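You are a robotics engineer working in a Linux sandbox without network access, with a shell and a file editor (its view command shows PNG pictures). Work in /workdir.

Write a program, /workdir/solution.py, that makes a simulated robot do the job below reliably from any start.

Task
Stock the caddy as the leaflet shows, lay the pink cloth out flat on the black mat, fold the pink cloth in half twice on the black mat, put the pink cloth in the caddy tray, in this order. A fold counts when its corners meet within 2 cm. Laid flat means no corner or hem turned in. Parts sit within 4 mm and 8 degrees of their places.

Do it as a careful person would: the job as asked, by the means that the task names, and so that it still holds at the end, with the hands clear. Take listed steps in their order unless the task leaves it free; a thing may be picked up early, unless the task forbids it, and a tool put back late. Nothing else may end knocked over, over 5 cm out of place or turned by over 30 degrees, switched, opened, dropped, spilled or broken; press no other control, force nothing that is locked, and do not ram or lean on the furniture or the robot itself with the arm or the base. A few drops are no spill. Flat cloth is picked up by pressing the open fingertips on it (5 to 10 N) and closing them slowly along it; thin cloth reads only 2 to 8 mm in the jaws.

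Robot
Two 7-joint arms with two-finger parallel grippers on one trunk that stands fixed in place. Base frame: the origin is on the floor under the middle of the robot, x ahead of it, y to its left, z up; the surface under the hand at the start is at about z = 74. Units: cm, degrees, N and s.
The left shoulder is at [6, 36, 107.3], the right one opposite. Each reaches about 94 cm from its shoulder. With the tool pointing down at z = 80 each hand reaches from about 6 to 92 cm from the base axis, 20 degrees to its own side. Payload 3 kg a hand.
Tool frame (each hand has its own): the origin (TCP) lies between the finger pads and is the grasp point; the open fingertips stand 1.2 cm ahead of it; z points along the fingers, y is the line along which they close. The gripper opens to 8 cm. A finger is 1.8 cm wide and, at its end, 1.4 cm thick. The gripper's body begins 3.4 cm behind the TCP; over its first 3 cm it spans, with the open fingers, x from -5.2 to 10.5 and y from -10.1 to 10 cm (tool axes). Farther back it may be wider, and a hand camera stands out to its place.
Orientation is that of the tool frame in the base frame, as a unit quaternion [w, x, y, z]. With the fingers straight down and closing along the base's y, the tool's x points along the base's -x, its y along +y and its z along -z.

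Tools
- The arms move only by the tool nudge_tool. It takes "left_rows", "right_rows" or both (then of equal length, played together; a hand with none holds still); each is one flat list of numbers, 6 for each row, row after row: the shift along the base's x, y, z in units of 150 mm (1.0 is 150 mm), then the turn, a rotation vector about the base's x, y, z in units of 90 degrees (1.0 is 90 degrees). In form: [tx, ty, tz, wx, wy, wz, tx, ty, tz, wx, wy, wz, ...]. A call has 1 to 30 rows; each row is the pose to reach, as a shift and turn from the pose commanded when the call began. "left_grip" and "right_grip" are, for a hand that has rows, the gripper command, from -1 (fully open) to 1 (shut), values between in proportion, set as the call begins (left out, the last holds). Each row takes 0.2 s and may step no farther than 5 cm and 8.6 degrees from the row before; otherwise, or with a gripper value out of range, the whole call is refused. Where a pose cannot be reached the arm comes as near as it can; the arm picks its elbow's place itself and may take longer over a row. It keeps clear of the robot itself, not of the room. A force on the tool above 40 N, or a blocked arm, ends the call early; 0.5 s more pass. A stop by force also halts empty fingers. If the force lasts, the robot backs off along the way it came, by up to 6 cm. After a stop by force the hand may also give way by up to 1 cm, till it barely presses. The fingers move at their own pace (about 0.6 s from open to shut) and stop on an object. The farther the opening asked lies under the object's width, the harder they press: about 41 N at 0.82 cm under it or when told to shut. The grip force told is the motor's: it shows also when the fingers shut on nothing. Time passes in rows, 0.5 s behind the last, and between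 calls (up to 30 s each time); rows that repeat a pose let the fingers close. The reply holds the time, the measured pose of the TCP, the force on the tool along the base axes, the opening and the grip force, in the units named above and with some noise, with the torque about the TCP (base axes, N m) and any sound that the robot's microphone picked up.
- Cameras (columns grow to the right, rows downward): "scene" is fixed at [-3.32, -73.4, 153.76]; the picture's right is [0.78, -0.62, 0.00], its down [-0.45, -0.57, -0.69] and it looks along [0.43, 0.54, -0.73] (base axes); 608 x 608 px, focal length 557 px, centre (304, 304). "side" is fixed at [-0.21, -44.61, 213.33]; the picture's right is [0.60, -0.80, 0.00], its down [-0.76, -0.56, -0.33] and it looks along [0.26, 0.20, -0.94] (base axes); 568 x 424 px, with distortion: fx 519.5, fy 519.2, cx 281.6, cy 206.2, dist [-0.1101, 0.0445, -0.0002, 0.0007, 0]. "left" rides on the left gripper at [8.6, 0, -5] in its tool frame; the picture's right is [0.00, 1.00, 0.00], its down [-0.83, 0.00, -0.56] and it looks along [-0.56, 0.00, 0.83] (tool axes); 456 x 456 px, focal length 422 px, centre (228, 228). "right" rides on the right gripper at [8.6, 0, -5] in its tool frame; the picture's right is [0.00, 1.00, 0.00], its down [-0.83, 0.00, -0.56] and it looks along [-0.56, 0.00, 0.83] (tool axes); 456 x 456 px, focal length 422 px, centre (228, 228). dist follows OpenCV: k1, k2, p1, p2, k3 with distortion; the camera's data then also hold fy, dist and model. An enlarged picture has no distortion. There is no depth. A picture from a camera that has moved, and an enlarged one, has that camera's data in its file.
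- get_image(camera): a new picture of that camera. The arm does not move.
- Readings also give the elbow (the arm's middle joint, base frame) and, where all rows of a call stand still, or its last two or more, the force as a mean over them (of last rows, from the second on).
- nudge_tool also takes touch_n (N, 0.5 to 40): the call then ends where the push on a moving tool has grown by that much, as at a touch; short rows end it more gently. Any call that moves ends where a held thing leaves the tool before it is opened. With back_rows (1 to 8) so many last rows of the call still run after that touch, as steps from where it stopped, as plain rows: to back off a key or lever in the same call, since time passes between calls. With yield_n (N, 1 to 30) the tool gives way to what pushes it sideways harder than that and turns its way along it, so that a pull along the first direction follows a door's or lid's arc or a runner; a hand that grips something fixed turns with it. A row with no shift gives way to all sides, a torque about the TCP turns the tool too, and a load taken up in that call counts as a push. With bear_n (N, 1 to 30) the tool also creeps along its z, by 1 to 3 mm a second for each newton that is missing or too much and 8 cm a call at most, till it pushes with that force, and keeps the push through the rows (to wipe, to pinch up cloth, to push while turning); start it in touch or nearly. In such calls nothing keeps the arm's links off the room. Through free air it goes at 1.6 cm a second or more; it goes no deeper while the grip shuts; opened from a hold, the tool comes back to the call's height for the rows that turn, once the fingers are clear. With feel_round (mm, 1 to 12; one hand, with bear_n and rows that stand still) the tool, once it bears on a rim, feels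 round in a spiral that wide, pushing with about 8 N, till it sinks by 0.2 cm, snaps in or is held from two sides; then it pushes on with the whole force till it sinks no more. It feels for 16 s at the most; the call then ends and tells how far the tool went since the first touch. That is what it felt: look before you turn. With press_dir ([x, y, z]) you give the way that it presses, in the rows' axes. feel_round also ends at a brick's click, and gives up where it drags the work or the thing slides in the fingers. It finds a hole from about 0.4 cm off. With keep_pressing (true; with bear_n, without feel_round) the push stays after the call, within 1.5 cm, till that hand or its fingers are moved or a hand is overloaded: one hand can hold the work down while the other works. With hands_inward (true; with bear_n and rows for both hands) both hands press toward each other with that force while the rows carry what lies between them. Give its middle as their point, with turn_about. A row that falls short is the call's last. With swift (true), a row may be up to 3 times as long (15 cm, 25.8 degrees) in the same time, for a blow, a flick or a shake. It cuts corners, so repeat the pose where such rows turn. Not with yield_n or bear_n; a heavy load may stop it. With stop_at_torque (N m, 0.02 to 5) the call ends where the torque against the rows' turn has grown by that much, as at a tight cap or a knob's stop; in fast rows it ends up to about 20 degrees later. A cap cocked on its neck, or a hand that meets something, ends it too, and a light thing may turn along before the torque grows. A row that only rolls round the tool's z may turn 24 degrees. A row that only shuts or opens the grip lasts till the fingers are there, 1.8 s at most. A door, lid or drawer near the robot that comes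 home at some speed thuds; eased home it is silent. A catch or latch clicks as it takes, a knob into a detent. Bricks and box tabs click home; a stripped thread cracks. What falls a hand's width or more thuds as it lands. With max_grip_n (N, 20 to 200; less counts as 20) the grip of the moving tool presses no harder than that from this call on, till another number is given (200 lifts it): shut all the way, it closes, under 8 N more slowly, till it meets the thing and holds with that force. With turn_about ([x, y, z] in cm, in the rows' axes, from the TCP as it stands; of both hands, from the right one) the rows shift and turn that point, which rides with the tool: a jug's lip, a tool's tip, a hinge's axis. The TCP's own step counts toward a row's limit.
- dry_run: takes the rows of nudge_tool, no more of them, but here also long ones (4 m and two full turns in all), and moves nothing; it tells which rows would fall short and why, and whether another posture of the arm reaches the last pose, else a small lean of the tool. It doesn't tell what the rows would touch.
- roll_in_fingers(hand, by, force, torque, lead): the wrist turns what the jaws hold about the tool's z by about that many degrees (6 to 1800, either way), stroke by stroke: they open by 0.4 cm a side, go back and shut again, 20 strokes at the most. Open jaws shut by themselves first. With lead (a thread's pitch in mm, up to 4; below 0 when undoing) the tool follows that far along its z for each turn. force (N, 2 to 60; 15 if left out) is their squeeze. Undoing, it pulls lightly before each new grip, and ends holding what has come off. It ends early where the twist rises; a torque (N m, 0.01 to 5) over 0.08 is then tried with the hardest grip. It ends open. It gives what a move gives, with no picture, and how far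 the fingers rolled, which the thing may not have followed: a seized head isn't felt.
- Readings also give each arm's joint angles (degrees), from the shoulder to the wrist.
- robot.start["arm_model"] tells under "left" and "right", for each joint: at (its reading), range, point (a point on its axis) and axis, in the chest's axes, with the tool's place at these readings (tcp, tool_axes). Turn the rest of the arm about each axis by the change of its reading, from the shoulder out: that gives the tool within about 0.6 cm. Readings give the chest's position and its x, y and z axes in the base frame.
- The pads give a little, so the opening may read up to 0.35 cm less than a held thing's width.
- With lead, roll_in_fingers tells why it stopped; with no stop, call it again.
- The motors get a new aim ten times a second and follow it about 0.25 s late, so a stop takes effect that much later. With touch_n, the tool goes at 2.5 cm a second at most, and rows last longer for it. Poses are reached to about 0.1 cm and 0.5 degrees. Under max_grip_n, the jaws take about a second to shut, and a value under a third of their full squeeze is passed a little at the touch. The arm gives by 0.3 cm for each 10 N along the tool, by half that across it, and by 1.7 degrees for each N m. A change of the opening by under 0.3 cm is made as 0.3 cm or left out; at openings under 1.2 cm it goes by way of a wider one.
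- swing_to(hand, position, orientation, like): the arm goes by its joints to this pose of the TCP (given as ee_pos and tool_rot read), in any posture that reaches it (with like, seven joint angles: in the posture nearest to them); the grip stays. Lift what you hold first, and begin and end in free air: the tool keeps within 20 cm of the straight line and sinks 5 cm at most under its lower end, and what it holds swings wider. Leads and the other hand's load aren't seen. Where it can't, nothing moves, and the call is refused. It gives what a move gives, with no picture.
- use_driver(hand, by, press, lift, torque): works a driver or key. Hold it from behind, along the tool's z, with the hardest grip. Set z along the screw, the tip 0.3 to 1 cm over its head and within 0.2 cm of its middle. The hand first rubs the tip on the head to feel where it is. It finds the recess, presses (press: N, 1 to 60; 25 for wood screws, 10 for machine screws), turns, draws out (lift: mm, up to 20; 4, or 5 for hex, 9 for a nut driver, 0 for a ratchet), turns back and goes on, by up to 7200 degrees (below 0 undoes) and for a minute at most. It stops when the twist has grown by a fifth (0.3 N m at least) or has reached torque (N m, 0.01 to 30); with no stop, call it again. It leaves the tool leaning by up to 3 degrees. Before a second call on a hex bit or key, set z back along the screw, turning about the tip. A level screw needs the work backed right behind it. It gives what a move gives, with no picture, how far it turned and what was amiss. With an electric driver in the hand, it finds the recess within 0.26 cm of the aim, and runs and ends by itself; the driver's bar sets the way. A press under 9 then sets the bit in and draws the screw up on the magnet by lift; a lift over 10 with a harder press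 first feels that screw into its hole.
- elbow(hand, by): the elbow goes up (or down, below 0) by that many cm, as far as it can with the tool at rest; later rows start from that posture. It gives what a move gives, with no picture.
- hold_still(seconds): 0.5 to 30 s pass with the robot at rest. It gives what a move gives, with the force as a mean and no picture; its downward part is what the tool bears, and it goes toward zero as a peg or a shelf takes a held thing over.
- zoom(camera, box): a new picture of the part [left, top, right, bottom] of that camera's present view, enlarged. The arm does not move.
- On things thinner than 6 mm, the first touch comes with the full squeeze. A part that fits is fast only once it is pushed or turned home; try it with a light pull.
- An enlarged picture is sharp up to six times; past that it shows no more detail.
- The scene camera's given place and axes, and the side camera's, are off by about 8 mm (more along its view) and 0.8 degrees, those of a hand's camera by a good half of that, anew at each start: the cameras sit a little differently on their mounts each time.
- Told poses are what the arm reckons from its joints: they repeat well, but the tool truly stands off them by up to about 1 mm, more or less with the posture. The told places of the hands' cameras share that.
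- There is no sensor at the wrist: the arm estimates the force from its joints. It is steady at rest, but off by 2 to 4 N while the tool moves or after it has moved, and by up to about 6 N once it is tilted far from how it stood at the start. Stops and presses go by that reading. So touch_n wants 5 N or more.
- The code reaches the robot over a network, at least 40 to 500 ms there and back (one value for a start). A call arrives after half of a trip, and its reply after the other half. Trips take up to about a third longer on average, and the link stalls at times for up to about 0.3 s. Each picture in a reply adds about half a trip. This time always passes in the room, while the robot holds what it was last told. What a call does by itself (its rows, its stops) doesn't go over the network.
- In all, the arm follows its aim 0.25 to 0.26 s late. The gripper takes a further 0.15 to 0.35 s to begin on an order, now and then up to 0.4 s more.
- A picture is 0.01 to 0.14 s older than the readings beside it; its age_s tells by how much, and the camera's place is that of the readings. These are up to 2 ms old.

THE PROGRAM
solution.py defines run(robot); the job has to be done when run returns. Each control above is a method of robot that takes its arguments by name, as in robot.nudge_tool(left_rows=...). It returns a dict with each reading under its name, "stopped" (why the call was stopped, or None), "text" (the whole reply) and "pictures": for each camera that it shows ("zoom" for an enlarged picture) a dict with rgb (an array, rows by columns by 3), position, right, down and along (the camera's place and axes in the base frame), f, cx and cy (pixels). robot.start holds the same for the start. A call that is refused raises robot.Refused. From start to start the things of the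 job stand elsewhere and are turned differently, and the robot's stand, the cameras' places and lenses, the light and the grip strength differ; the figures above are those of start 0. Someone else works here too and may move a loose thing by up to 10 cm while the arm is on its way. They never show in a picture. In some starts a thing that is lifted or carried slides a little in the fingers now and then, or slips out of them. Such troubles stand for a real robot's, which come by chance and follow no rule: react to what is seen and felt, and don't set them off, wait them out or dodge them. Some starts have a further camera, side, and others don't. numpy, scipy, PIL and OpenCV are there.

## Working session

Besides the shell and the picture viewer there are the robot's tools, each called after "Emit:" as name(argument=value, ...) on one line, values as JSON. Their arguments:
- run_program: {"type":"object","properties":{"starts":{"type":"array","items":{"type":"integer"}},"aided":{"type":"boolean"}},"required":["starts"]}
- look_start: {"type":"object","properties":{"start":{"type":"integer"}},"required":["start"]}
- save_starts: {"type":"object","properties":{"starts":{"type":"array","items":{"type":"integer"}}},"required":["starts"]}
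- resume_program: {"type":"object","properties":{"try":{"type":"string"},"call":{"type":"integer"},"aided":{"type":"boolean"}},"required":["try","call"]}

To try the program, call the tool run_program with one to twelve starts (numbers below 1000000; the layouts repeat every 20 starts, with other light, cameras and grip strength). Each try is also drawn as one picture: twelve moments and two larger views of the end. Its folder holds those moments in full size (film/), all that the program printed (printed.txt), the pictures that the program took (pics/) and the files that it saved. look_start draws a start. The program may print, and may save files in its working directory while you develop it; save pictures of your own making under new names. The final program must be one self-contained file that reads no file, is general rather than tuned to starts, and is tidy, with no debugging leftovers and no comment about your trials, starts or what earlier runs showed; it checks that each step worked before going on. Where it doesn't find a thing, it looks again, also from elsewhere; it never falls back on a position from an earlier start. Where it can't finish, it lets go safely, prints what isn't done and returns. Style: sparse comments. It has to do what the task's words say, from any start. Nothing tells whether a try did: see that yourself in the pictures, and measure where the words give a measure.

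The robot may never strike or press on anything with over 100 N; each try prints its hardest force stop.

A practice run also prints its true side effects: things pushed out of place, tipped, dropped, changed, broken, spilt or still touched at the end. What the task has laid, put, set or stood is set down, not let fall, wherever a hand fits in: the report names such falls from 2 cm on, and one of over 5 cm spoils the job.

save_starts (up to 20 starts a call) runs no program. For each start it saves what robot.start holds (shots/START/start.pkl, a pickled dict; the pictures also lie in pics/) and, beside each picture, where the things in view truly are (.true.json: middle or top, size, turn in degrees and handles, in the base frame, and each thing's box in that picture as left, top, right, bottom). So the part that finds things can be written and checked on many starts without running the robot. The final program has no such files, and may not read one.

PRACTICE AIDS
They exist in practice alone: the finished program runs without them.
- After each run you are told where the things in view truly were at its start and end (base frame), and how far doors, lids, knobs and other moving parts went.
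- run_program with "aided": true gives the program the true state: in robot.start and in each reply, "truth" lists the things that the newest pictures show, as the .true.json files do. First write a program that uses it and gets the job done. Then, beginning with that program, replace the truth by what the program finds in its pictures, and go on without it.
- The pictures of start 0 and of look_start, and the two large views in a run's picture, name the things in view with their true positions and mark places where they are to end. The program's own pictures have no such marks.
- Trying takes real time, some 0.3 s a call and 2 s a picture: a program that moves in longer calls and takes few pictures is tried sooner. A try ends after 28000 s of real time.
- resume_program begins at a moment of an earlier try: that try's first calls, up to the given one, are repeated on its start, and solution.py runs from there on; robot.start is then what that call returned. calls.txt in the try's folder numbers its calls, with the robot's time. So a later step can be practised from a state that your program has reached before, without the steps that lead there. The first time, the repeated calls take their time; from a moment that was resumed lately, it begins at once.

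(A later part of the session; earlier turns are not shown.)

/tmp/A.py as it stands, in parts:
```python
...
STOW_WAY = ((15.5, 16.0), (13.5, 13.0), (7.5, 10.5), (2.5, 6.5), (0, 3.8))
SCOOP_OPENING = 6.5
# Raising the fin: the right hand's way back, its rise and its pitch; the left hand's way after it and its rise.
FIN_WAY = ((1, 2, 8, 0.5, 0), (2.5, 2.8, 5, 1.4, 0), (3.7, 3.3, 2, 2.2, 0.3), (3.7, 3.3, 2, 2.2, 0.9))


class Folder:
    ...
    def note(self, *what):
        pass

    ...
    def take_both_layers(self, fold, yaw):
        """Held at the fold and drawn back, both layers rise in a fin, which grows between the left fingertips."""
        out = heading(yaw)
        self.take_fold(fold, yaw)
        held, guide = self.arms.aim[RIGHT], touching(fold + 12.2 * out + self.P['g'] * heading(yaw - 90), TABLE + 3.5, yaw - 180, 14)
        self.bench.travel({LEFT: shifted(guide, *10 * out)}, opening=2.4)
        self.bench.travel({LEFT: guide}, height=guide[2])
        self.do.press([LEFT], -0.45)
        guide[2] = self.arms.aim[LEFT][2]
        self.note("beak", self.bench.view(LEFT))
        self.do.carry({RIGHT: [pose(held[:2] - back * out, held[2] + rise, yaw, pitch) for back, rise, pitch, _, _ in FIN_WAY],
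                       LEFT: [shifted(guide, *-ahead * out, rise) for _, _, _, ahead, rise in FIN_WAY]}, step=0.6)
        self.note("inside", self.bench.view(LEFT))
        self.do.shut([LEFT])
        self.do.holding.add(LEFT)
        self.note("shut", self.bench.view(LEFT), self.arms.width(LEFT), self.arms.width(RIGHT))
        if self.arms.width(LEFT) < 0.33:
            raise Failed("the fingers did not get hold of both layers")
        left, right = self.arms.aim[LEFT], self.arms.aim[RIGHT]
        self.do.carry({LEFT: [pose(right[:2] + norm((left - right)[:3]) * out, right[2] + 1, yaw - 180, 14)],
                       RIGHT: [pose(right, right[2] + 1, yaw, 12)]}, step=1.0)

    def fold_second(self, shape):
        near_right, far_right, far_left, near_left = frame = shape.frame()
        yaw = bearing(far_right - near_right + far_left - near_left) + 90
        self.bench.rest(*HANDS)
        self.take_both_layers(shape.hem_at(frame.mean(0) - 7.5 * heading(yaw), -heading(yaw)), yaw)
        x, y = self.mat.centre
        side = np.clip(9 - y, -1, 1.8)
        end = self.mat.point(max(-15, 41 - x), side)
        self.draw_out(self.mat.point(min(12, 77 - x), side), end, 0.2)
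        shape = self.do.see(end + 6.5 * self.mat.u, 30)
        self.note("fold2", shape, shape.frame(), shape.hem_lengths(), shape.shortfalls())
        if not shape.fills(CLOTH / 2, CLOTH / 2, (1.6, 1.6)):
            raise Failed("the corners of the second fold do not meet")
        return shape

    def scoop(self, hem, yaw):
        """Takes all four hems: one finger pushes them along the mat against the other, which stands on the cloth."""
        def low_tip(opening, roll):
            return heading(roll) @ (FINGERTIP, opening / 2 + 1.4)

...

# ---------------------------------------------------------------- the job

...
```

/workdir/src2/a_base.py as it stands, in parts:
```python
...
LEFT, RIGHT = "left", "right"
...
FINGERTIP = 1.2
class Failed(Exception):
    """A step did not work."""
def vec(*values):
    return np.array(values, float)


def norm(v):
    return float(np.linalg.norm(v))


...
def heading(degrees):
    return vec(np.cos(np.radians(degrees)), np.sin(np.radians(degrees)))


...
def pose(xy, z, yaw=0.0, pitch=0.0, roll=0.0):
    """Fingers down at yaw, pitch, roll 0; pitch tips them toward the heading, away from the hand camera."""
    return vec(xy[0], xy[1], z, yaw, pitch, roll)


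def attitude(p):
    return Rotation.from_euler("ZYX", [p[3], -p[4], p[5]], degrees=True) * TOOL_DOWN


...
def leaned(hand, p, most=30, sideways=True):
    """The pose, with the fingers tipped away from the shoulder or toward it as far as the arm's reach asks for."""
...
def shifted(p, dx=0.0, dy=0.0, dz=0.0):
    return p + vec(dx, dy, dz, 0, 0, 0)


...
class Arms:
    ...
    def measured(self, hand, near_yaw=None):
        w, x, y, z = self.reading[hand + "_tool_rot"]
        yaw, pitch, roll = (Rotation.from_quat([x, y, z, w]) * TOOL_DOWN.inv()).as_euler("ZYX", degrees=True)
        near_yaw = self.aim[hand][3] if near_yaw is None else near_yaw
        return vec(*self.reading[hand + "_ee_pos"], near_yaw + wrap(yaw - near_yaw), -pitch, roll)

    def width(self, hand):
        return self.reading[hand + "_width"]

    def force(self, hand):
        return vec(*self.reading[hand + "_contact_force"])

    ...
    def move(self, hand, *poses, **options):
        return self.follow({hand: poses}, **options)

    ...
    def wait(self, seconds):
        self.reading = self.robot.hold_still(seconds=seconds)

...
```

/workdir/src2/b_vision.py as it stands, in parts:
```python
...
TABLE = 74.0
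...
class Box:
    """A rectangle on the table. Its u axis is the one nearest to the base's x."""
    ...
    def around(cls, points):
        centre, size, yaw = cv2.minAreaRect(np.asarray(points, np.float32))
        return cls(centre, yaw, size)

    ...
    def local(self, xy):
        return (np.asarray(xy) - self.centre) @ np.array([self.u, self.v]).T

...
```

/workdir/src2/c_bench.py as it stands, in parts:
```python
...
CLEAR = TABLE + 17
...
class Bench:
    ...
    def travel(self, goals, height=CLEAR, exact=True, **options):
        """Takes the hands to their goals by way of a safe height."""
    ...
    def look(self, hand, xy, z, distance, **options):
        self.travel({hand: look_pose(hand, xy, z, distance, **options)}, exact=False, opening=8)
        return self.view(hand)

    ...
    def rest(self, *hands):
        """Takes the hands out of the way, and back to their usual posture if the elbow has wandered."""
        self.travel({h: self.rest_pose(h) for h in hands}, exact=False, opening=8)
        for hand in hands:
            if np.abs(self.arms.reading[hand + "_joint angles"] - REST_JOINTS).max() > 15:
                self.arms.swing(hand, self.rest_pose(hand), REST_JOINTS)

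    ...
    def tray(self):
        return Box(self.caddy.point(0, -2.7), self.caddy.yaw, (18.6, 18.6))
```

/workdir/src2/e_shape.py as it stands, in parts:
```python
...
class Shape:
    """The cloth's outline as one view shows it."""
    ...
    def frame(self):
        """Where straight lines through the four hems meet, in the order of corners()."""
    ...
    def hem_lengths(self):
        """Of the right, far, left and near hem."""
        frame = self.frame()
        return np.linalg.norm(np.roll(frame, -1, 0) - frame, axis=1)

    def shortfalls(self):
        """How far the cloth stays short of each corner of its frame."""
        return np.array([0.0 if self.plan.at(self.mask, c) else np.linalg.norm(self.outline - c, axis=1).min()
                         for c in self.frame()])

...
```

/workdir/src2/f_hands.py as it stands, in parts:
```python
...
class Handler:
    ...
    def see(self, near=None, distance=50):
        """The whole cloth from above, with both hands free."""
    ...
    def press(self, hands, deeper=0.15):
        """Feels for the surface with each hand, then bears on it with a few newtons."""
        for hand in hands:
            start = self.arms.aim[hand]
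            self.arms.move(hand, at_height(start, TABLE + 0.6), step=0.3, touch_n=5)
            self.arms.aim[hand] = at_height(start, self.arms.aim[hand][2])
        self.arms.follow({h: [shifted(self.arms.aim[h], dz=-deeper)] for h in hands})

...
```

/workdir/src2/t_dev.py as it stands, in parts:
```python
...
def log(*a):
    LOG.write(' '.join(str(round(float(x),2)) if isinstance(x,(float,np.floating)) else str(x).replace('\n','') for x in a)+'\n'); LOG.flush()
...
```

```bash
cd /workdir; cat v/f2.py; python3 v/f2.py 102 | tail -50
```

```text
import sys,glob,re,numpy as np
np.set_printoptions(precision=1,suppress=True,linewidth=200,sign=' ')
# per-layer offsets: order L3 L4 L1 L2 (L4,L1 upper layer of fold 1)
for r in sys.argv[1].split(','):
 for d in sorted(glob.glob(f'/workdir/runs/{r}*'),key=lambda d:int(d.split('start')[-1])):
    L=[]; var=''
    for l in open(d+'/log.txt'):
        if l[:2]=='P ' or l[:3]=='VAR': var=l.strip()[2:150]
        m=re.match(r'\[(\d+)\] \d+ (\w+) (.*?) ?\| \((\[\[.*?\]\]), ([\d.]+)',l)
        if m: L.append((m[2],np.array(eval(m[4])),m[1],m[3]))
        elif l.startswith('FAILED'): L.append(('F',l.strip()[:70],0,0))
    name=d.split('/')[-1]; s=int(name.split('start')[-1])
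    for k,(t,q,n,a) in enumerate(L):
        if t!='fold1': continue
        if k: 
            flat=L[k-1][1]; c=flat[:,:2].mean(0); order=[int(np.argmax((flat[:,:2]-c)@w)) for w in ([-1,-1],[-1,1],[1,1],[1,-1])]; fz=flat[order,2]-74.4
        else:
            order={120:[0,1,2,3],121:[2,3,0,1],122:[2,3,0,1],123:[0,3,2,1],125:[0,3,2,1],126:[0,3,2,1],129:[0,1,2,3],130:[0,1,2,3],131:[0,3,2,1],132:[0,1,2,3]}.get(s)
            if order is None:
                o=np.argsort(q[:,0]); ne,fa=o[:2],o[2:]; ne=ne[np.argsort(q[ne,2]+0.3*q[ne,1])]; order=[ne[0],ne[1],*([i for i in fa if (i-ne[1])%2]+[i for i in fa if (i-ne[0])%2])]
            fz=''
        q0=q[order]; o=f'{name} {var} {fz}\n   '
        for t,q,n,a in L[k:]:
            if t=='F': o+=' '+q; break
            if t not in('fold1','beak','inside','shut','fold2','scooped','hang','laid','tray','side'): break
            q=q[order]; D=np.linalg.norm(q[:,None]-q,axis=2).max(); D2=np.linalg.norm(q[:,None,:2]-q[:,:2],axis=2).max()
            if t=='fold1': o+=f'[{n}] skew {q[0,0]-q[1,0]:4.1f} {q[2,0]-q[3,0]:4.1f}'
            if t=='shut': o+=f' | shut {q[0,0]-q[1,0]:4.1f} {q[2,0]-q[3,0]:4.1f} trav {q[0,0]-q0[0,0]:.1f} {q0[3,0]-q[3,0]:.1f} w{a}'
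            if t in('fold2','tray'): o+=('\n   ' if t=='tray' else ' |')+f' {t}[{n}] x{q[:,0]-np.median(q[:,0])} y{q[:,1]-np.median(q[:,1])} z{q[:,2]-q[:,2].min()} = {D:.1f} ({D2:.1f})'
        print(o)
102_start120 R 1 {'g': 0.3} [ 0.4  0.1  0.   0. ]
   [109] skew -0.5  0.5 | shut -0.3  0.2 trav 3.5 2.7 w0.42 0.37 | fold2[139] x[ 0.4 -1.2  0.9 -0.4] y[-0.1  0.1  0.3 -0.7] z[ 0.1  0.   1.5  1.2] = 2.6 (2.1)
    tray[177] x[-0.1 -0.   0.1  0. ] y[ 0.  -1.2  0.1 -0.1] z[ 0.   0.   1.5  1.4] = 2.1 (1.4)
102_start121 R 1 {'g': 0.3} [ 0.3  0.   1.   0. ]
   [375] skew -0.3 -0.1 | shut -1.0 -0.6 trav 2.3 1.9 w0.37 0.4 | fold2[404] x[ 0.6 -0.8 -0.6  0.7] y[-0.3  0.   1.   0. ] z[ 0.3  0.   1.3  0.8] = 2.0 (1.8)
    tray[443] x[ 0.1  0.3 -1.1 -0.1] y[ 0.9 -0.6 -0.9  0.6] z[ 0.1  0.   0.7  0.6] = 2.2 (2.1)
102_start122 R 0 {'g': 0.0} [ 0.   0.4  0.   0. ]
   [152] skew -0.6  0.4 | shut -0.8 -0.1 trav 2.2 2.1 w0.35 0.34 | fold2[183] x[ 0.2 -1.1 -0.2  0.6] y[-0.3  0.3  0.8 -0.3] z[ 0.2  0.   0.6  0.7] = 1.9 (1.8)
    tray[221] x[ 0.   0.  -0.8  0. ] y[ 0.4 -1.  -0.5  0.5] z[ 0.   0.   0.   0.6] = 1.6 (1.5)
102_start123 R 1 {'g': 0.3} [ 0.   0.   0.3  0. ]
   [106] skew -0.6  0.4 | shut -0.6  0.2 trav 2.1 1.6 w0.37 0.36 | fold2[129] x[ 0.2 -1.2 -0.1  0.2] y[-0.1  0.1  0.4 -0.2] z[ 0.   0.2  0.9  0.6] = 1.5 (1.4)
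    tray[167] x[ 0.1  0.2 -0.3 -0.1] y[ 0.3 -1.2 -0.2  0.2] z[ 0.   0.   0.8  0.6] = 1.6 (1.5)
102_start125 R 1 {'g': 0.3} [ 0.6  0.1  0.   0. ]
   [105] skew -0.5  0.1 | shut -0.6 -0.1 trav 2.9 2.2 w0.4 0.32 | fold2[128] x[ 0.2 -0.9 -0.2  0.2] y[ 0.1 -0.1  0.2 -0.1] z[ 0.4  0.   0.7  0.6] = 1.3 (1.1)
    tray[167] x[-0.3  2.4  0.1 -0. ] y[ 0.1 -1.7 -0.1  0.2] z[ 0.1  0.   0.5  0.3] = 3.2 (3.2)
102_start126 R 0 {'g': 0.0} [ 0.   0.   0.   1.9]
   [199] skew  0.0  0.0 | shut -0.1  0.0 trav 3.0 3.2 w0.51 0.39 | fold2[222] x[-0.1 -0.5  0.1  0.1] y[ 0.   0.   0.4 -0.2] z[ 0.1  0.   0.9  0.2] = 1.2 (0.7)
    tray[260] x[ 0.  -0.1  0.1  0. ] y[ 0.2 -0.3 -0.1  0.1] z[ 0.1  0.   0.7  0.3] = 0.8 (0.5)
102_start129 R 0 {'g': 0.0} [ 0.8  0.   0.5  1.6]
   [127] skew  0.0  0.0 | shut -0.1 -0.2 trav 3.0 3.2 w0.49 0.4 | fold2[158] x[-0.1 -0.8  0.   0. ] y[-0.1  0.2  0.2 -0.8] z[ 0.3  0.   2.2  0.3] = 2.3 (1.4)
    tray[197] x[ 0.2 -0.2  0.5 -0.2] y[ 0.5 -0.4 -0.6  0.4] z[ 0.7  0.   1.7  0.7] = 1.8 (1.2)
102_start130 R 1 {'g': 0.3} [ 0.   0.   0.3  0.6]
   [174] skew -0.2  0.2 | shut -1.0 -0.4 trav 2.6 1.8 w0.41 0.35 | fold2[197] x[ 0.4 -1.2 -0.2  0.2] y[-0.2  0.   0.7  0. ] z[ 0.   0.3  0.8  0.3] = 1.6 (1.6)
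    tray[236] x[ 0.2 -0.2 -0.5  0.5] y[ 0.4 -0.9 -0.4  0.7] z[ 0.   0.2  0.4  0.5] = 1.8 (1.7)
102_start131 R 1 {'g': 0.3} [ 0.   0.   0.   0.1]
   [113] skew -0.2  0.3 | shut -0.3  0.0 trav 1.8 1.9 w0.0 0.36 FAILED stopping: the fingers did not get hold of both layers @296
102_start132 R 0 {'g': 0.0} [ 0.8  0.   0.2  1. ]
   [122] skew -0.1  0.3 | shut -0.4  0.1 trav 3.0 2.1 w0.43 0.35 | fold2[145] x[-0.2 -1.1  0.2  0.4] y[-0.1  0.2  0.  -0.5] z[ 0.2  0.   0.8  0. ] = 1.7 (1.7)
    tray[183] x[-0.2 -0.3  0.2  0.4] y[-0.2 -0.9  0.1  0.8] z[ 0.   0.   1.3  0. ] = 1.7 (1.7)
```

```bash
cd /workdir; cat > v/sc.py <<'E'
import sys,glob,re,numpy as np
np.set_printoptions(precision=1,suppress=True,linewidth=200,sign=' ')
for r in sys.argv[1].split(','):
 for d in sorted(glob.glob(f'/workdir/runs/{r}*'),key=lambda d:int(d.split('start')[-1])):
    o=''
    for l in open(d+'/log.txt'):
        m=re.match(r'\[(\d+)\] \d+ (\w+) (.*?) ?\| \((\[\[.*?\]\]), ([\d.]+), ([\d.]+)',l)
        if not m: continue
        q=np.array(eval(m[4])); D=np.linalg.norm(q[:,None]-q,axis=2).max(); D2=np.linalg.norm(q[:,None,:2]-q[:,:2],axis=2).max()
        if m[2]=='fold2': o+=f'\n  F2 {D:.1f}({D2:.1f}) top{float(m[6])-74.3:.1f} '+re.sub(r'\[\[.*?\]\]','',m[3])
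        if m[2]=='scooped': o+=f' | w {m[3]}'
        if m[2] in('hang','laid'): o+=f' | {m[2]} {D:.1f}'
        if m[2]=='tray': o+=f' | T {D:.1f}({D2:.1f}) top{float(m[6])-74.7:.1f} '+re.sub(r'\[\[.*?\]\]','',m[3])
    print(d.split('/')[-1],o)
E
python3 v/sc.py 098,102,110; python3 v/f2.py 110
```

```text
098_start2  | w 0.74 | hang 2.0 | laid 1.7 | T 1.4(1.4) top2.2 area 0.250  [15.  14.9 14.8 15.3] 
102_start120 
  F2 2.6(2.1) top2.1 area 0.260  [15.6 15.4 15.  15. ] [0.1 0.1 0.  0. ] | w 0.88 | hang 3.6 | laid 2.6 | T 2.1(1.4) top1.6 area 0.250  [14.7 14.9 15.1 15.2] 
102_start121 
  F2 2.0(1.8) top1.9 area 0.264  [15.3 15.9 15.9 14.7] [0.  0.6 1.2 0. ] | w 0.99 | hang 2.0 | laid 2.1 | T 2.2(2.1) top2.0 area 0.258  [14.7 14.9 15.5 16. ] 
102_start122 
  F2 1.9(1.8) top2.1 area 0.265  [15.4 15.6 15.7 15. ] [0.1 0.1 0.6 0. ] | w 0.83 | hang 2.5 | laid 1.6 | T 1.6(1.5) top2.2 area 0.255  [14.9 14.8 14.9 16. ] 
102_start123 
  F2 1.5(1.4) top1.7 area 0.263  [15.4 15.6 15.5 15. ] [0.2 0.1 0.4 0. ] | w 0.88 | hang 2.0 | laid 1.8 | T 1.6(1.5) top1.9 area 0.252  [14.9 14.8 14.8 15.7] 
102_start124 
102_start125 
  F2 1.3(1.1) top1.8 area 0.258  [15.4 15.2 15.3 15. ] [0.1 0.1 0.4 0. ] | w 0.69 | hang 2.1 | laid 2.9 | T 3.2(3.2) top1.5 area 0.250  [15.  15.1 14.5 15.4] 
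102_start126 
  F2 1.2(0.7) top1.8 area 0.261  [15.6 15.8 15.1 14.7] [0.1 0.3 0.2 0.1] | w 0.82 | hang 1.9 | laid 1.0 | T 0.8(0.5) top1.6 area 0.247  [15.  15.2 14.4 15.2] 
102_start128 
102_start129 
  F2 2.3(1.4) top2.3 area 0.261  [15.6 15.3 15.2 15.1] [0.1 0.2 0.  0. ] | w 1.32 | hang 3.6 | laid 2.5 | T 1.8(1.2) top2.9 area 0.254  [15.  15.1 14.5 15.9] 
102_start130 
  F2 1.6(1.6) top2.3 area 0.262  [15.5 15.8 15.2 14.9] [0.1 0.6 0.3 0. ] | w 0.84 | hang 2.0 | laid 2.0 | T 1.8(1.7) top2.4 area 0.252  [15.3 15.3 14.3 15.5] 
102_start131 
102_start132 
  F2 1.7(1.7) top1.8 area 0.267  [15.6 15.6 15.6 15.2] [0.2 0.1 0.5 0. ] | w 0.67 | hang 2.8 | laid 1.9 | T 1.7(1.7) top1.6 area 0.250  [14.7 15.1 14.8 15.4] 
110_start145 
110_start146 
  F2 1.0(0.9) top1.5 area 0.261  [15.5 14.9 15.4 15.5] [0.3 0.  0.1 0.1] | w 0.68 | hang 3.9 | laid 3.0 | T 2.7(1.7) top2.7 area 0.255  [14.6 15.  15.9 15.2] 
110_start147 
  F2 2.0(1.7) top2.3 area 0.261  [15.7 14.9 15.2 15.5] [0.6 0.2 0.1 0.1] | w 0.82 | hang 3.1 | laid 1.9 | T 2.0(2.0) top2.1 area 0.256  [14.9 15.6 15.3 15.2] 
110_start148 
  F2 2.7(2.7) top2.0 area 0.254  [15.3 14.8 14.6 15.6] [0.3 0.1 0.  0.3] | w 0.65 | hang 4.3 | laid 16.9 | T 17.8(17.8) top4.4 area 0.254  [14.6 19.6 15.  12.9] 
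110_start149 
  F2 1.2(0.9) top1.5 area 0.270  [15.6 15.1 15.8 16. ] [0.4 0.1 0.2 0.4] | w 0.55 | hang 4.8 | laid 2.4 | T 1.8(1.5) top2.0 area 0.253  [15.  14.7 15.5 15.3] 
110_start150 
  F2 3.2(3.2) top1.6 area 0.274  [15.8 14.4 15.2 18.1] [2.2 0.  0.  0.9]
110_start151 
  F2 1.0(1.0) top1.7 area 0.256  [15.3 14.9 15.4 15.1] [0.1 0.  0.1 0.5] | w 0.75 | hang 2.3 | laid 3.0 | T 1.5(1.5) top2.3 area 0.249  [15.  15.4 14.7 14.7] 
110_start152 
  F2 1.4(1.2) top1.5 area 0.267  [15.6 14.9 15.7 15.8] [0.6 0.1 0.2 0.2] | w 0.88 | hang 2.8 | laid 4.9 | T 5.4(5.4) top1.9 area 0.246  [15.7 15.  13.9 15.2] 
110_start153 
  F2 2.3(2.3) top1.5 area 0.259  [15.4 14.9 15.4 15.3] [0.2 0.  0.1 0.2] | w 1.02 | hang 1.9 | laid 1.7 | T 1.6(0.8) top1.8 area 0.250  [15.1 15.3 14.6 15. ] 
110_start154 
  F2 1.3(1.3) top1.4 area 0.260  [15.5 15.  15.7 15. ] [0.  0.  0.1 0.2] | w 0.66 | hang 1.3 | laid 2.1 | T 2.1(2.1) top2.2 area 0.243  [15.4 13.9 14.6 15.7] 
110_start155 
  F2 2.4(2.2) top2.0 area 0.266  [15.4 14.7 16.2 15.7] [0.5 0.1 0.1 0.9] | w 1.22 | hang 1.8 | laid 2.5 | T 2.4(2.3) top1.5 area 0.254  [14.9 15.9 15.  15. ] 
110_start156 
110_start145 R 0 {} [ 0.   0.   0.   0.1]
   [193] skew -0.5  0.2 | shut -0.7  0.0 trav 2.1 1.7 w0.24 0.37 FAILED stopping: the fingers did not get hold of both layers @582
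110_start146 R 0 {} [ 0.2  0.   0.   0.9]
   [137] skew -0.3  0.1 | shut -0.3 -0.1 trav 3.0 2.9 w0.5 0.38 | fold2[160] x[-0.1  0.1  0.5 -0.1] y[ 0.4  0.2 -0.2 -0.5] z[ 0.6  0.8  0.   0.5] = 1.0 (0.9)
    tray[204] x[ 0.4  0.3 -0.3 -1. ] y[ 0.7  0.   0.  -0.2] z[ 1.9  2.5  0.   0.1] = 2.7 (1.7)
110_start147 R 0 {} [ 0.   0.   0.2  1.7]
   [184] skew -0.3  0.4 | shut -0.4  0.1 trav 3.3 2.6 w0.47 0.36 | fold2[206] x[-0.1  0.1  1.3 -0.1] y[ 0.6  0.4 -0.4 -0.5] z[ 1.   1.1  0.   0.5] = 2.0 (1.7)
    tray[251] x[ 0.5  0.4 -0.4 -0.9] y[ 0.4 -0.3 -1.3  0.6] z[ 0.3  1.   0.   0.5] = 2.0 (2.0)
110_start148 R 0 {} [ 0.9  0.2  0.   0.6]
   [428] skew -0.2 -0.5 | shut -0.4 -0.4 trav 2.8 3.0 w0.48 0.34 | fold2[451] x[-0.  -0.   2.2  0.1] y[-0.2  0.3 -1.1  0.2] z[ 0.   0.9  0.6  0. ] = 2.7 (2.7)
    tray[496] x[  0.    0.  -10.7   0.1] y[  0.1  -0.2 -14.    0.1] z[ 0.2  0.5  0.3  0. ] = 17.8 (17.8) FAILED stopping: the cloth does not lie folded in the tray @1195
110_start149 R 0 {} [ 0.3  0.   0.2  1.6]
   [151] skew -0.2  0.2 | shut -0.2  0.0 trav 3.3 2.7 w0.48 0.33 | fold2[174] x[-0.3  0.1  0.2 -0.1] y[ 0.2  0.5 -0.2 -0.4] z[ 0.7  1.   0.   0.5] = 1.2 (0.9)
    tray[219] x[ 0.5  0.6 -0.5 -0.6] y[-0.2 -0.6  0.1  0.3] z[ 0.5  1.2  0.   0.8] = 1.8 (1.5)
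110_start150 R 0 {} [ 0.1  0.   0.   0. ]
   [157] skew -0.1  0.3 | shut -0.1  0.1 trav 3.2 2.8 w0.46 0.34 | fold2[192] x[-0.4 -0.4  0.7  0.5] y[-1.2 -1.4  1.6  1.2] z[ 0.3  0.5  0.   0. ] = 3.2 (3.2) FAILED stopping: the corners of the second fold do not meet @477
110_start151 R 0 {} [ 0.   0.   0.8  0. ]
   [186] skew -0.6  2.9 | shut -0.6  2.4 trav 3.3 2.6 w0.41 0.34 | fold2[209] x[-0.3  0.2  0.7 -0.2] y[-0.   0.2  0.  -0.2] z[ 0.1  0.4  0.   0. ] = 1.0 (1.0)
    tray[254] x[ 0.   0.1 -0.1 -0.1] y[ 0.4 -0.2 -1.1  0.2] z[ 0.1  0.3  0.   0. ] = 1.5 (1.5)
110_start152 R 0 {} [ 0.   0.   0.5  0. ]
   [112] skew -0.5  0.2 | shut -0.2 -0.3 trav 3.3 2.8 w0.42 0.35 | fold2[135] x[-0.2  0.2  0.6 -0.3] y[ 0.3  0.4 -0.3 -0.6] z[ 0.7  0.8  0.   0.1] = 1.4 (1.2)
    tray[179] x[ 0.5  0.6 -4.8 -0.5] y[ 0.4 -0.4 -0.5  0.9] z[ 0.2  0.5  0.4  0. ] = 5.4 (5.4)
110_start153 R 0 {} [ 0.1  0.   0.4  1.8]
   [162] skew -0.1  1.3 | shut -0.1  1.0 trav 2.9 3.0 w0.46 0.4 | fold2[208] x[-0.4 -0.5  0.4  0.9] y[ 0.3  0.1 -0.2 -1.5] z[ 0.9  1.   0.   0.7] = 2.3 (2.3)
    tray[252] x[ 0.1 -0.1  0.1 -0.3] y[ 0.   0.1 -0.7  0. ] z[ 1.2  1.4  0.   1.1] = 1.6 (0.8)
110_start154 R 0 {} [ 0.6  0.   0.4  0. ]
   [128] skew -0.9  0.4 | shut -0.8 -0.2 trav 3.2 3.3 w0.42 0.37 | fold2[151] x[-0.4  0.2  0.8 -0.2] y[ 0.   0.   0.3 -0.6] z[ 0.2  0.5  0.   0. ] = 1.3 (1.3)
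    tray[195] x[ 0.2 -0.   0.  -1. ] y[ 0.1 -0.1 -1.8  0. ] z[ 0.   0.4  0.   0. ] = 2.1 (2.1)
110_start155 R 0 {} [ 0.7  0.3  0.2  0. ]
   [114] skew -0.3  0.3 | shut -0.4  0.1 trav 2.7 2.5 w0.81 0.35 | fold2[137] x[-0.5  0.5  0.9 -0.8] y[-0.1  0.6  0.1 -1.2] z[ 0.  1.  0.  0.] = 2.4 (2.2)
    tray[181] x[ 0.3  0.7 -0.3 -0.9] y[ 0.4 -0.5 -0.3  1.2] z[ 0.   0.4  0.   0. ] = 2.4 (2.3)
110_start156 R 0 {} [ 0.   0.5  0.   1.5]
   [646] skew  0.1 -0.4 | shut -0.1 -2.2 trav 2.0 2.2 w0.24 0.36 FAILED stopping: the fingers did not get hold of both layers @1702
```

```bash
cd /workdir; for r in 102_start125 102_start123 102_start126 110_start152 110_start148 110_start146; do echo $r; grep -E "fold2|scooped|hang|laid|tray" runs/$r/log.txt | sed -E 's/area [0-9.]+ \[\[.*\]\] \|/|/' | cut -c1-260; done; cat v/notes.py; ls runs/102_start125
```

```text
102_start125
[128] 302 fold2 area 0.258 [[38.9  8.9] [54.3  8.8] [54.1 24. ] [38.9 23.9]] [15.4 15.2 15.3 15. ] [0.1 0.1 0.4 0. ] | ([[54.0, 23.5, 74.8], [54.0, 23.4, 75.0], [53.6, 23.6, 75.1], [52.9, 23.4, 74.4]], 0.26, 76.1, [0.5, 1.3])
[144] 334 scooped 0.69 | ([[54.1, 19.0, 74.8], [53.9, 19.4, 75.4], [53.8, 19.6, 75.8], [52.8, 18.7, 74.4]], 0.22, 77.3, [0.7, 1.9])
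[147] 342 hang 0.0 | ([[54.1, 8.0, 100.7], [53.9, 8.4, 101.2], [53.8, 8.6, 101.7], [52.8, 7.6, 100.2]], 0.12, 103.2, [0.7, 2.1])
[155] 365 laid | ([[47.1, -12.7, 74.8], [47.5, -12.6, 75.1], [47.7, -12.7, 75.5], [49.7, -13.9, 74.8]], 0.26, 76.8, [0.5, 2.9])
[167] 390 tray | ([[47.0, -12.4, 74.9], [47.3, -12.3, 75.1], [47.4, -12.6, 75.3], [49.7, -14.2, 74.8]], 0.27, 76.2, [0.4, 3.2])
102_start123
[129] 297 fold2 area 0.263 [[51.5  4. ] [66.9  4.1] [66.6 19.7] [51.2 19. ]] [15.4 15.6 15.5 15. ] [0.2 0.1 0.4 0. ] | ([[66.5, 18.6, 74.4], [66.5, 18.5, 75.0], [66.2, 19.1, 75.3], [65.1, 18.8, 74.6]], 0.25, 76.0, [0.7, 1.5])
[144] 325 scooped 0.88 | ([[66.4, 14.3, 75.4], [66.2, 15.3, 76.0], [66.1, 15.2, 76.3], [64.7, 14.3, 75.1]], 0.21, 77.6, [1.2, 2.1])
[147] 334 hang 0.0 | ([[66.8, 3.0, 100.9], [66.6, 4.1, 101.4], [66.5, 4.0, 101.7], [65.2, 3.1, 100.5]], 0.12, 103.3, [1.2, 2.0])
[155] 357 laid | ([[63.0, -17.5, 74.8], [62.3, -17.7, 75.6], [62.2, -18.0, 75.8], [63.1, -19.1, 74.8]], 0.26, 77.0, [1.1, 1.8])
[167] 380 tray | ([[62.0, -17.4, 74.8], [61.8, -17.5, 75.4], [61.6, -17.9, 75.6], [62.1, -18.9, 74.8]], 0.26, 76.6, [0.6, 1.6])
102_start126
[222] 492 fold2 area 0.261 [[ 41.4 -18.3] [ 57.  -17.7] [ 55.3  -2. ] [ 40.2  -3.6]] [15.6 15.8 15.1 14.7] [0.1 0.3 0.2 0.1] | ([[55.0, -3.0, 74.5], [55.2, -3.2, 74.6], [55.2, -2.6, 75.3], [54.6, -3.0, 74.4]], 0.26, 76.1, [0.4, 1.2])
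[237] 518 scooped 0.82 | ([[55.5, -6.5, 75.1], [55.4, -6.6, 75.8], [55.5, -6.4, 76.3], [54.8, -7.0, 74.6]], 0.23, 77.7, [0.7, 1.9])
[240] 525 hang 0.0 | ([[56.3, -18.0, 100.6], [56.3, -18.0, 101.3], [56.3, -17.8, 101.8], [55.6, -18.4, 100.1]], 0.12, 103.3, [0.7, 1.9])
[248] 547 laid | ([[52.2, -43.4, 75.0], [52.1, -43.5, 75.2], [52.2, -43.7, 75.7], [52.1, -44.0, 74.8]], 0.26, 76.6, [0.5, 1.0])
[260] 568 tray | ([[51.9, -43.5, 74.9], [51.9, -43.6, 75.1], [52.0, -43.8, 75.5], [51.8, -44.0, 74.8]], 0.26, 76.3, [0.5, 0.8])
110_start152
[135] 331 fold2 area 0.267 [[ 48.6 -28.5] [ 64.2 -28.3] [ 64.9 -13.4] [ 49.2 -12.7]] [15.6 14.9 15.7 15.8] [0.6 0.1 0.2 0.2] | ([[49.3, -13.1, 75.1], [49.8, -13.0, 75.2], [50.1, -13.7, 74.4], [49.2, -14.0, 74.5]], 0.27, 75.8, [1.0, 1.4])
[156] 372 scooped 0.88 | ([[49.7, -17.9, 76.2], [50.1, -17.9, 76.2], [51.2, -18.2, 74.3], [50.0, -18.0, 75.2]], 0.21, 77.9, [1.0, 2.4])
[159] 381 hang 0.0 | ([[49.2, -28.9, 101.9], [49.6, -28.8, 101.9], [50.9, -29.5, 99.7], [49.5, -29.0, 100.9]], 0.11, 103.5, [1.0, 2.8])
[167] 403 laid | ([[62.7, -53.9, 74.8], [63.3, -54.7, 75.1], [58.4, -55.3, 74.8], [61.6, -53.4, 74.8]], 0.26, 77.0, [1.2, 4.9])
[179] 425 tray | ([[63.7, -54.0, 75.0], [63.8, -54.7, 75.3], [58.4, -54.9, 75.2], [62.7, -53.5, 74.8]], 0.26, 76.6, [1.1, 5.4])
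110_start148
[451] 1097 fold2 area 0.254 [[54.1  0.9] [69.3  1.8] [68.9 16.6] [54.3 16.5]] [15.3 14.8 14.6 15.6] [0.3 0.1 0.  0.3] | ([[54.5, 16.1, 75.3], [56.8, 14.7, 75.0], [54.6, 16.0, 74.4], [54.5, 15.6, 74.4]], 0.24, 76.3, [0.9, 2.7])
[473] 1144 scooped 0.65 | ([[55.1, 11.8, 76.7], [56.9, 13.1, 75.4], [54.8, 11.0, 74.9], [54.8, 11.4, 76.8]], 0.23, 78.3, [1.9, 3.0])
[476] 1152 hang 0.0 | ([[55.2, 0.8, 102.6], [56.9, 1.6, 99.1], [55.0, 0.0, 100.9], [55.0, 0.3, 102.7]], 0.14, 104.3, [1.8, 4.3])
[484] 1174 laid | ([[67.6, -24.2, 75.6], [58.1, -38.1, 75.2], [67.6, -24.1, 74.8], [67.3, -23.9, 75.3]], 0.23, 79.4, [0.6, 16.9])
[496] 1195 tray | ([[68.8, -24.3, 75.3], [58.1, -38.1, 75.1], [68.9, -24.0, 74.8], [68.8, -24.0, 75.0]], 0.26, 79.1, [0.4, 17.8])
FAILED stopping: the cloth does not lie folded in the tray @1195
PRINT not done: put the cloth in the tray @1206
110_start146
[160] 424 fold2 area 0.261 [[ 53.6 -18.1] [ 69.1 -18.2] [ 69.9  -3.4] [ 54.5  -2.7]] [15.5 14.9 15.4 15.5] [0.3 0.  0.1 0.1] | ([[54.7, -2.9, 75.0], [54.9, -3.0, 75.2], [55.3, -3.5, 74.4], [54.7, -3.8, 74.9]], 0.26, 75.8, [0.8, 1.0])
[181] 472 scooped 0.68 | ([[54.8, -6.6, 75.4], [55.6, -6.6, 76.8], [55.4, -6.7, 74.4], [56.4, -7.9, 74.6]], 0.22, 78.3, [1.6, 2.7])
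[184] 480 hang 0.0 | ([[54.4, -17.6, 101.3], [55.1, -17.6, 102.8], [54.8, -18.4, 99.0], [55.9, -18.9, 100.5]], 0.11, 104.2, [1.9, 3.9])
[192] 503 laid | ([[67.3, -43.0, 75.2], [67.1, -42.8, 77.5], [67.7, -43.9, 74.8], [66.9, -44.2, 74.9]], 0.26, 78.4, [1.1, 3.0])
[204] 528 tray | ([[68.4, -42.5, 76.7], [68.3, -43.2, 77.3], [67.7, -43.2, 74.8], [67.0, -43.4, 74.9]], 0.27, 77.4, [0.9, 2.7])
import sys,glob,cv2,re,os
sys.path.insert(0,'/workdir/v'); from pk import mont
# notes.py RUNS(comma) regex cols size
ims=[];lab=[]
for r in sys.argv[1].split(','):
  for d in sorted(glob.glob(f'/workdir/runs/{r}*'),key=lambda d:int(d.split('start')[-1])):
    for f in sorted(glob.glob(d+'/n*.png')):
        if re.search(sys.argv[2],os.path.basename(f)): ims.append(cv2.imread(f)[...,::-1]); lab.append(d.split('start')[-1]+' '+os.path.basename(f)[1:-4])
mont(ims,int(sys.argv[3]),int(sys.argv[4]),labels=lab)
calls.txt
film
film.png
log.txt
n00_pile.pkl
n00_pile.png
n01_kite.pkl
n01_kite.png
n02_triangle.pkl
n02_triangle.png
n03_toward.pkl
n03_toward.png
n04_away.pkl
n04_away.png
n05_drawn.pkl
n05_drawn.png
n06_fold1.pkl
n06_fold1.png
n07_beak.pkl
n07_beak.png
n08_inside.pkl
n08_inside.png
n09_shut.pkl
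n09_shut.png
n10_fold2.pkl
n10_fold2.png
n11_hang.pkl
n11_hang.png
n12_laid.pkl
n12_laid.png
n13_tray.pkl
n13_tray.png
pics
printed.txt
solution.py
```

```bash
cd /workdir; python3 - <<'E'
s=open('/tmp/A.py').read()
s='\n\n'+s[:s.index('# ---------------------------------------------------------------- the job')].rstrip()+'\n'
s=s.replace('''        if self.arms.width(LEFT) < 0.33:
''','''        if not 0.33 < self.arms.width(LEFT) < 0.62:
''')
s=s.replace('''    def fold_second(self, shape):''','''    def feel(self, corner, yaw, spots):
        """How high the cloth lies at spots inside the corner, which is ahead and to the left along yaw."""
        heights = []
        for back, aside in spots:
            xy = corner - back * heading(yaw) - aside * heading(yaw + 90)
            p = leaned(RIGHT, pose(xy, TABLE + 4, yaw, 10, -12), 10, False)
            p = shifted(p, *-attitude(p).apply(FINGER_CORNER)[:2])
            self.bench.travel({RIGHT: p}, height=p[2] if heights else CLEAR, opening=0)
            self.do.press([RIGHT], 0.15)
            self.arms.wait(0.5)
            now = self.arms.measured(RIGHT)
            heights.append(now[2] + attitude(now).apply(FINGER_CORNER)[2])
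            self.note("probe", back, aside, round(heights[-1] * 1000), round(self.arms.aim[RIGHT][2] * 100), round(now[2] * 100), self.arms.force(RIGHT), (now[:2] + attitude(now).apply(FINGER_CORNER)[:2]).round(2).tolist())
            self.arms.move(RIGHT, p)
        return np.array(heights)

    def survey_corner(self, corner, yaw, level, spots):
        self.note("side", self.bench.look(RIGHT, corner, level, 26, yaw=yaw + 45, above=(44, 4)))
        self.feel(corner, yaw, spots)
        self.note("side", self.bench.look(RIGHT, corner, level, 26, yaw=yaw + 45, above=(44, 4)))

    def fold_second(self, shape):''')
s=s.replace('''            raise Failed("the corners of the second fold do not meet")
        return shape
''','''            raise Failed("the corners of the second fold do not meet")
        self.bench.rest(LEFT)
        self.survey_corner(shape.frame()[2], Box.around(shape.outline).yaw, TABLE, SPOTS + [(-2, -1)])
        shape = self.do.see(end + 6.5 * self.mat.u, 30)
        self.note("fold2", shape, shape.frame(), shape.hem_lengths(), shape.shortfalls())
        return shape
''')
s=s.rstrip()+'''
        self.survey_corner(shape.frame()[3], Box.around(shape.outline).yaw + 90, TABLE, SPOTS)
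        shape = Shape(self.bench.look(RIGHT, tray.centre, TABLE, 32), TABLE + 1.2)
        self.note("tray", shape, shape.frame(), shape.hem_lengths(), tray.local(shape.frame()))
'''
s=s.replace('SCOOP_OPENING = 6.5\n','SCOOP_OPENING = 6.5\nFINGER_CORNER = vec(0.9, 1.4, FINGERTIP)\nSPOTS = [(5, 5), (3.4, 1.4), (2.4, 1.4), (1.7, 1.4), (1.0, 1.4), (2.2, 2.4), (2.2, 0.7)]\n')
open('src2/h_fold.py','w').write(s)
E
grep -h "tray area" runs/102_start*/log.txt | sed -E 's/.*\] (\[\[.*\]\]) \|.*/\1/'; sed -n '/^class Box/,/^def /p' src2/b_vision.py; cat src2/d_stock.py | head -30
```

```text
[[-6.5 -8.1] [ 8.1 -6.2] [ 6.3  8.6] [-8.7  7. ]]
[[-6.6 -8.8] [ 8.  -6.4] [ 6.3  8.4] [-9.1  7. ]]
[[-7.3 -8.7] [ 7.5 -6.8] [ 5.8  7.9] [-9.1  7.2]]
[[-7.4 -8.6] [ 7.4 -7.1] [ 6.5  7.7] [-8.3  7.1]]
[[-7.5 -8.2] [ 7.4 -7.5] [ 6.7  7.6] [-7.8  7.2]]
[[-5.8 -8.9] [ 8.9 -6.1] [ 5.9  8.7] [-8.3  6.1]]
[[-6.4 -9.7] [ 7.9 -5.4] [ 4.2  9.2] [-9.9  5.8]]
[[-7.1 -8.7] [ 8.1 -6.7] [ 5.3  8.3] [-8.9  6.7]]
[[-7.3 -8.8] [ 7.4 -7.7] [ 6.7  7.4] [-8.   6.6]]
class Box:
    """A rectangle on the table. Its u axis is the one nearest to the base's x."""

    def __init__(self, centre, yaw, size):
        quarter = round(yaw / 90)
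        self.centre = np.asarray(centre, float)
        self.yaw = yaw - 90 * quarter
        self.size = np.asarray(size, float)[::-1 if quarter % 2 else 1]
        self.u, self.v = heading(self.yaw), heading(self.yaw + 90)

    @classmethod
    def around(cls, points):
        centre, size, yaw = cv2.minAreaRect(np.asarray(points, np.float32))
        return cls(centre, yaw, size)

    def point(self, u, v):
        return self.centre + np.multiply.outer(u, self.u) + np.multiply.outer(v, self.v)

    def local(self, xy):
        return (np.asarray(xy) - self.centre) @ np.array([self.u, self.v]).T

    def sides(self):
        """The outward normal, distance from the middle and half length of each side."""
        a, b = self.size / 2
        return [(self.u, a, b), (self.v, b, a), (-self.u, a, b), (-self.v, b, a)]


def find_mat(views):


# ---------------------------------------------------------------- stocking the caddy

HOLE_FLOOR = TABLE + 0.7


class Stocker:
    """Stands each part in the hole of its size, in the leaflet's order, with the right hand."""

    def __init__(self, bench):
        self.bench, self.arms = bench, bench.arms
        self.places, self.holes = {}, {}

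    def run(self):
        self.overview()
        for part in PARTS:
            for _ in range(6):
                try:
                    self.stock(part)
                    break
                except Failed as trouble:
                    print(f"{part.name}: {trouble}; trying again")
                    self.arms.set_opening([RIGHT], min(8, part.diameter + 2), rows=2)
                    self.overview()
            else:
                raise Failed(f"the {part.name} is not in the caddy")

    def overview(self):
        view = self.bench.locate_caddy()
```

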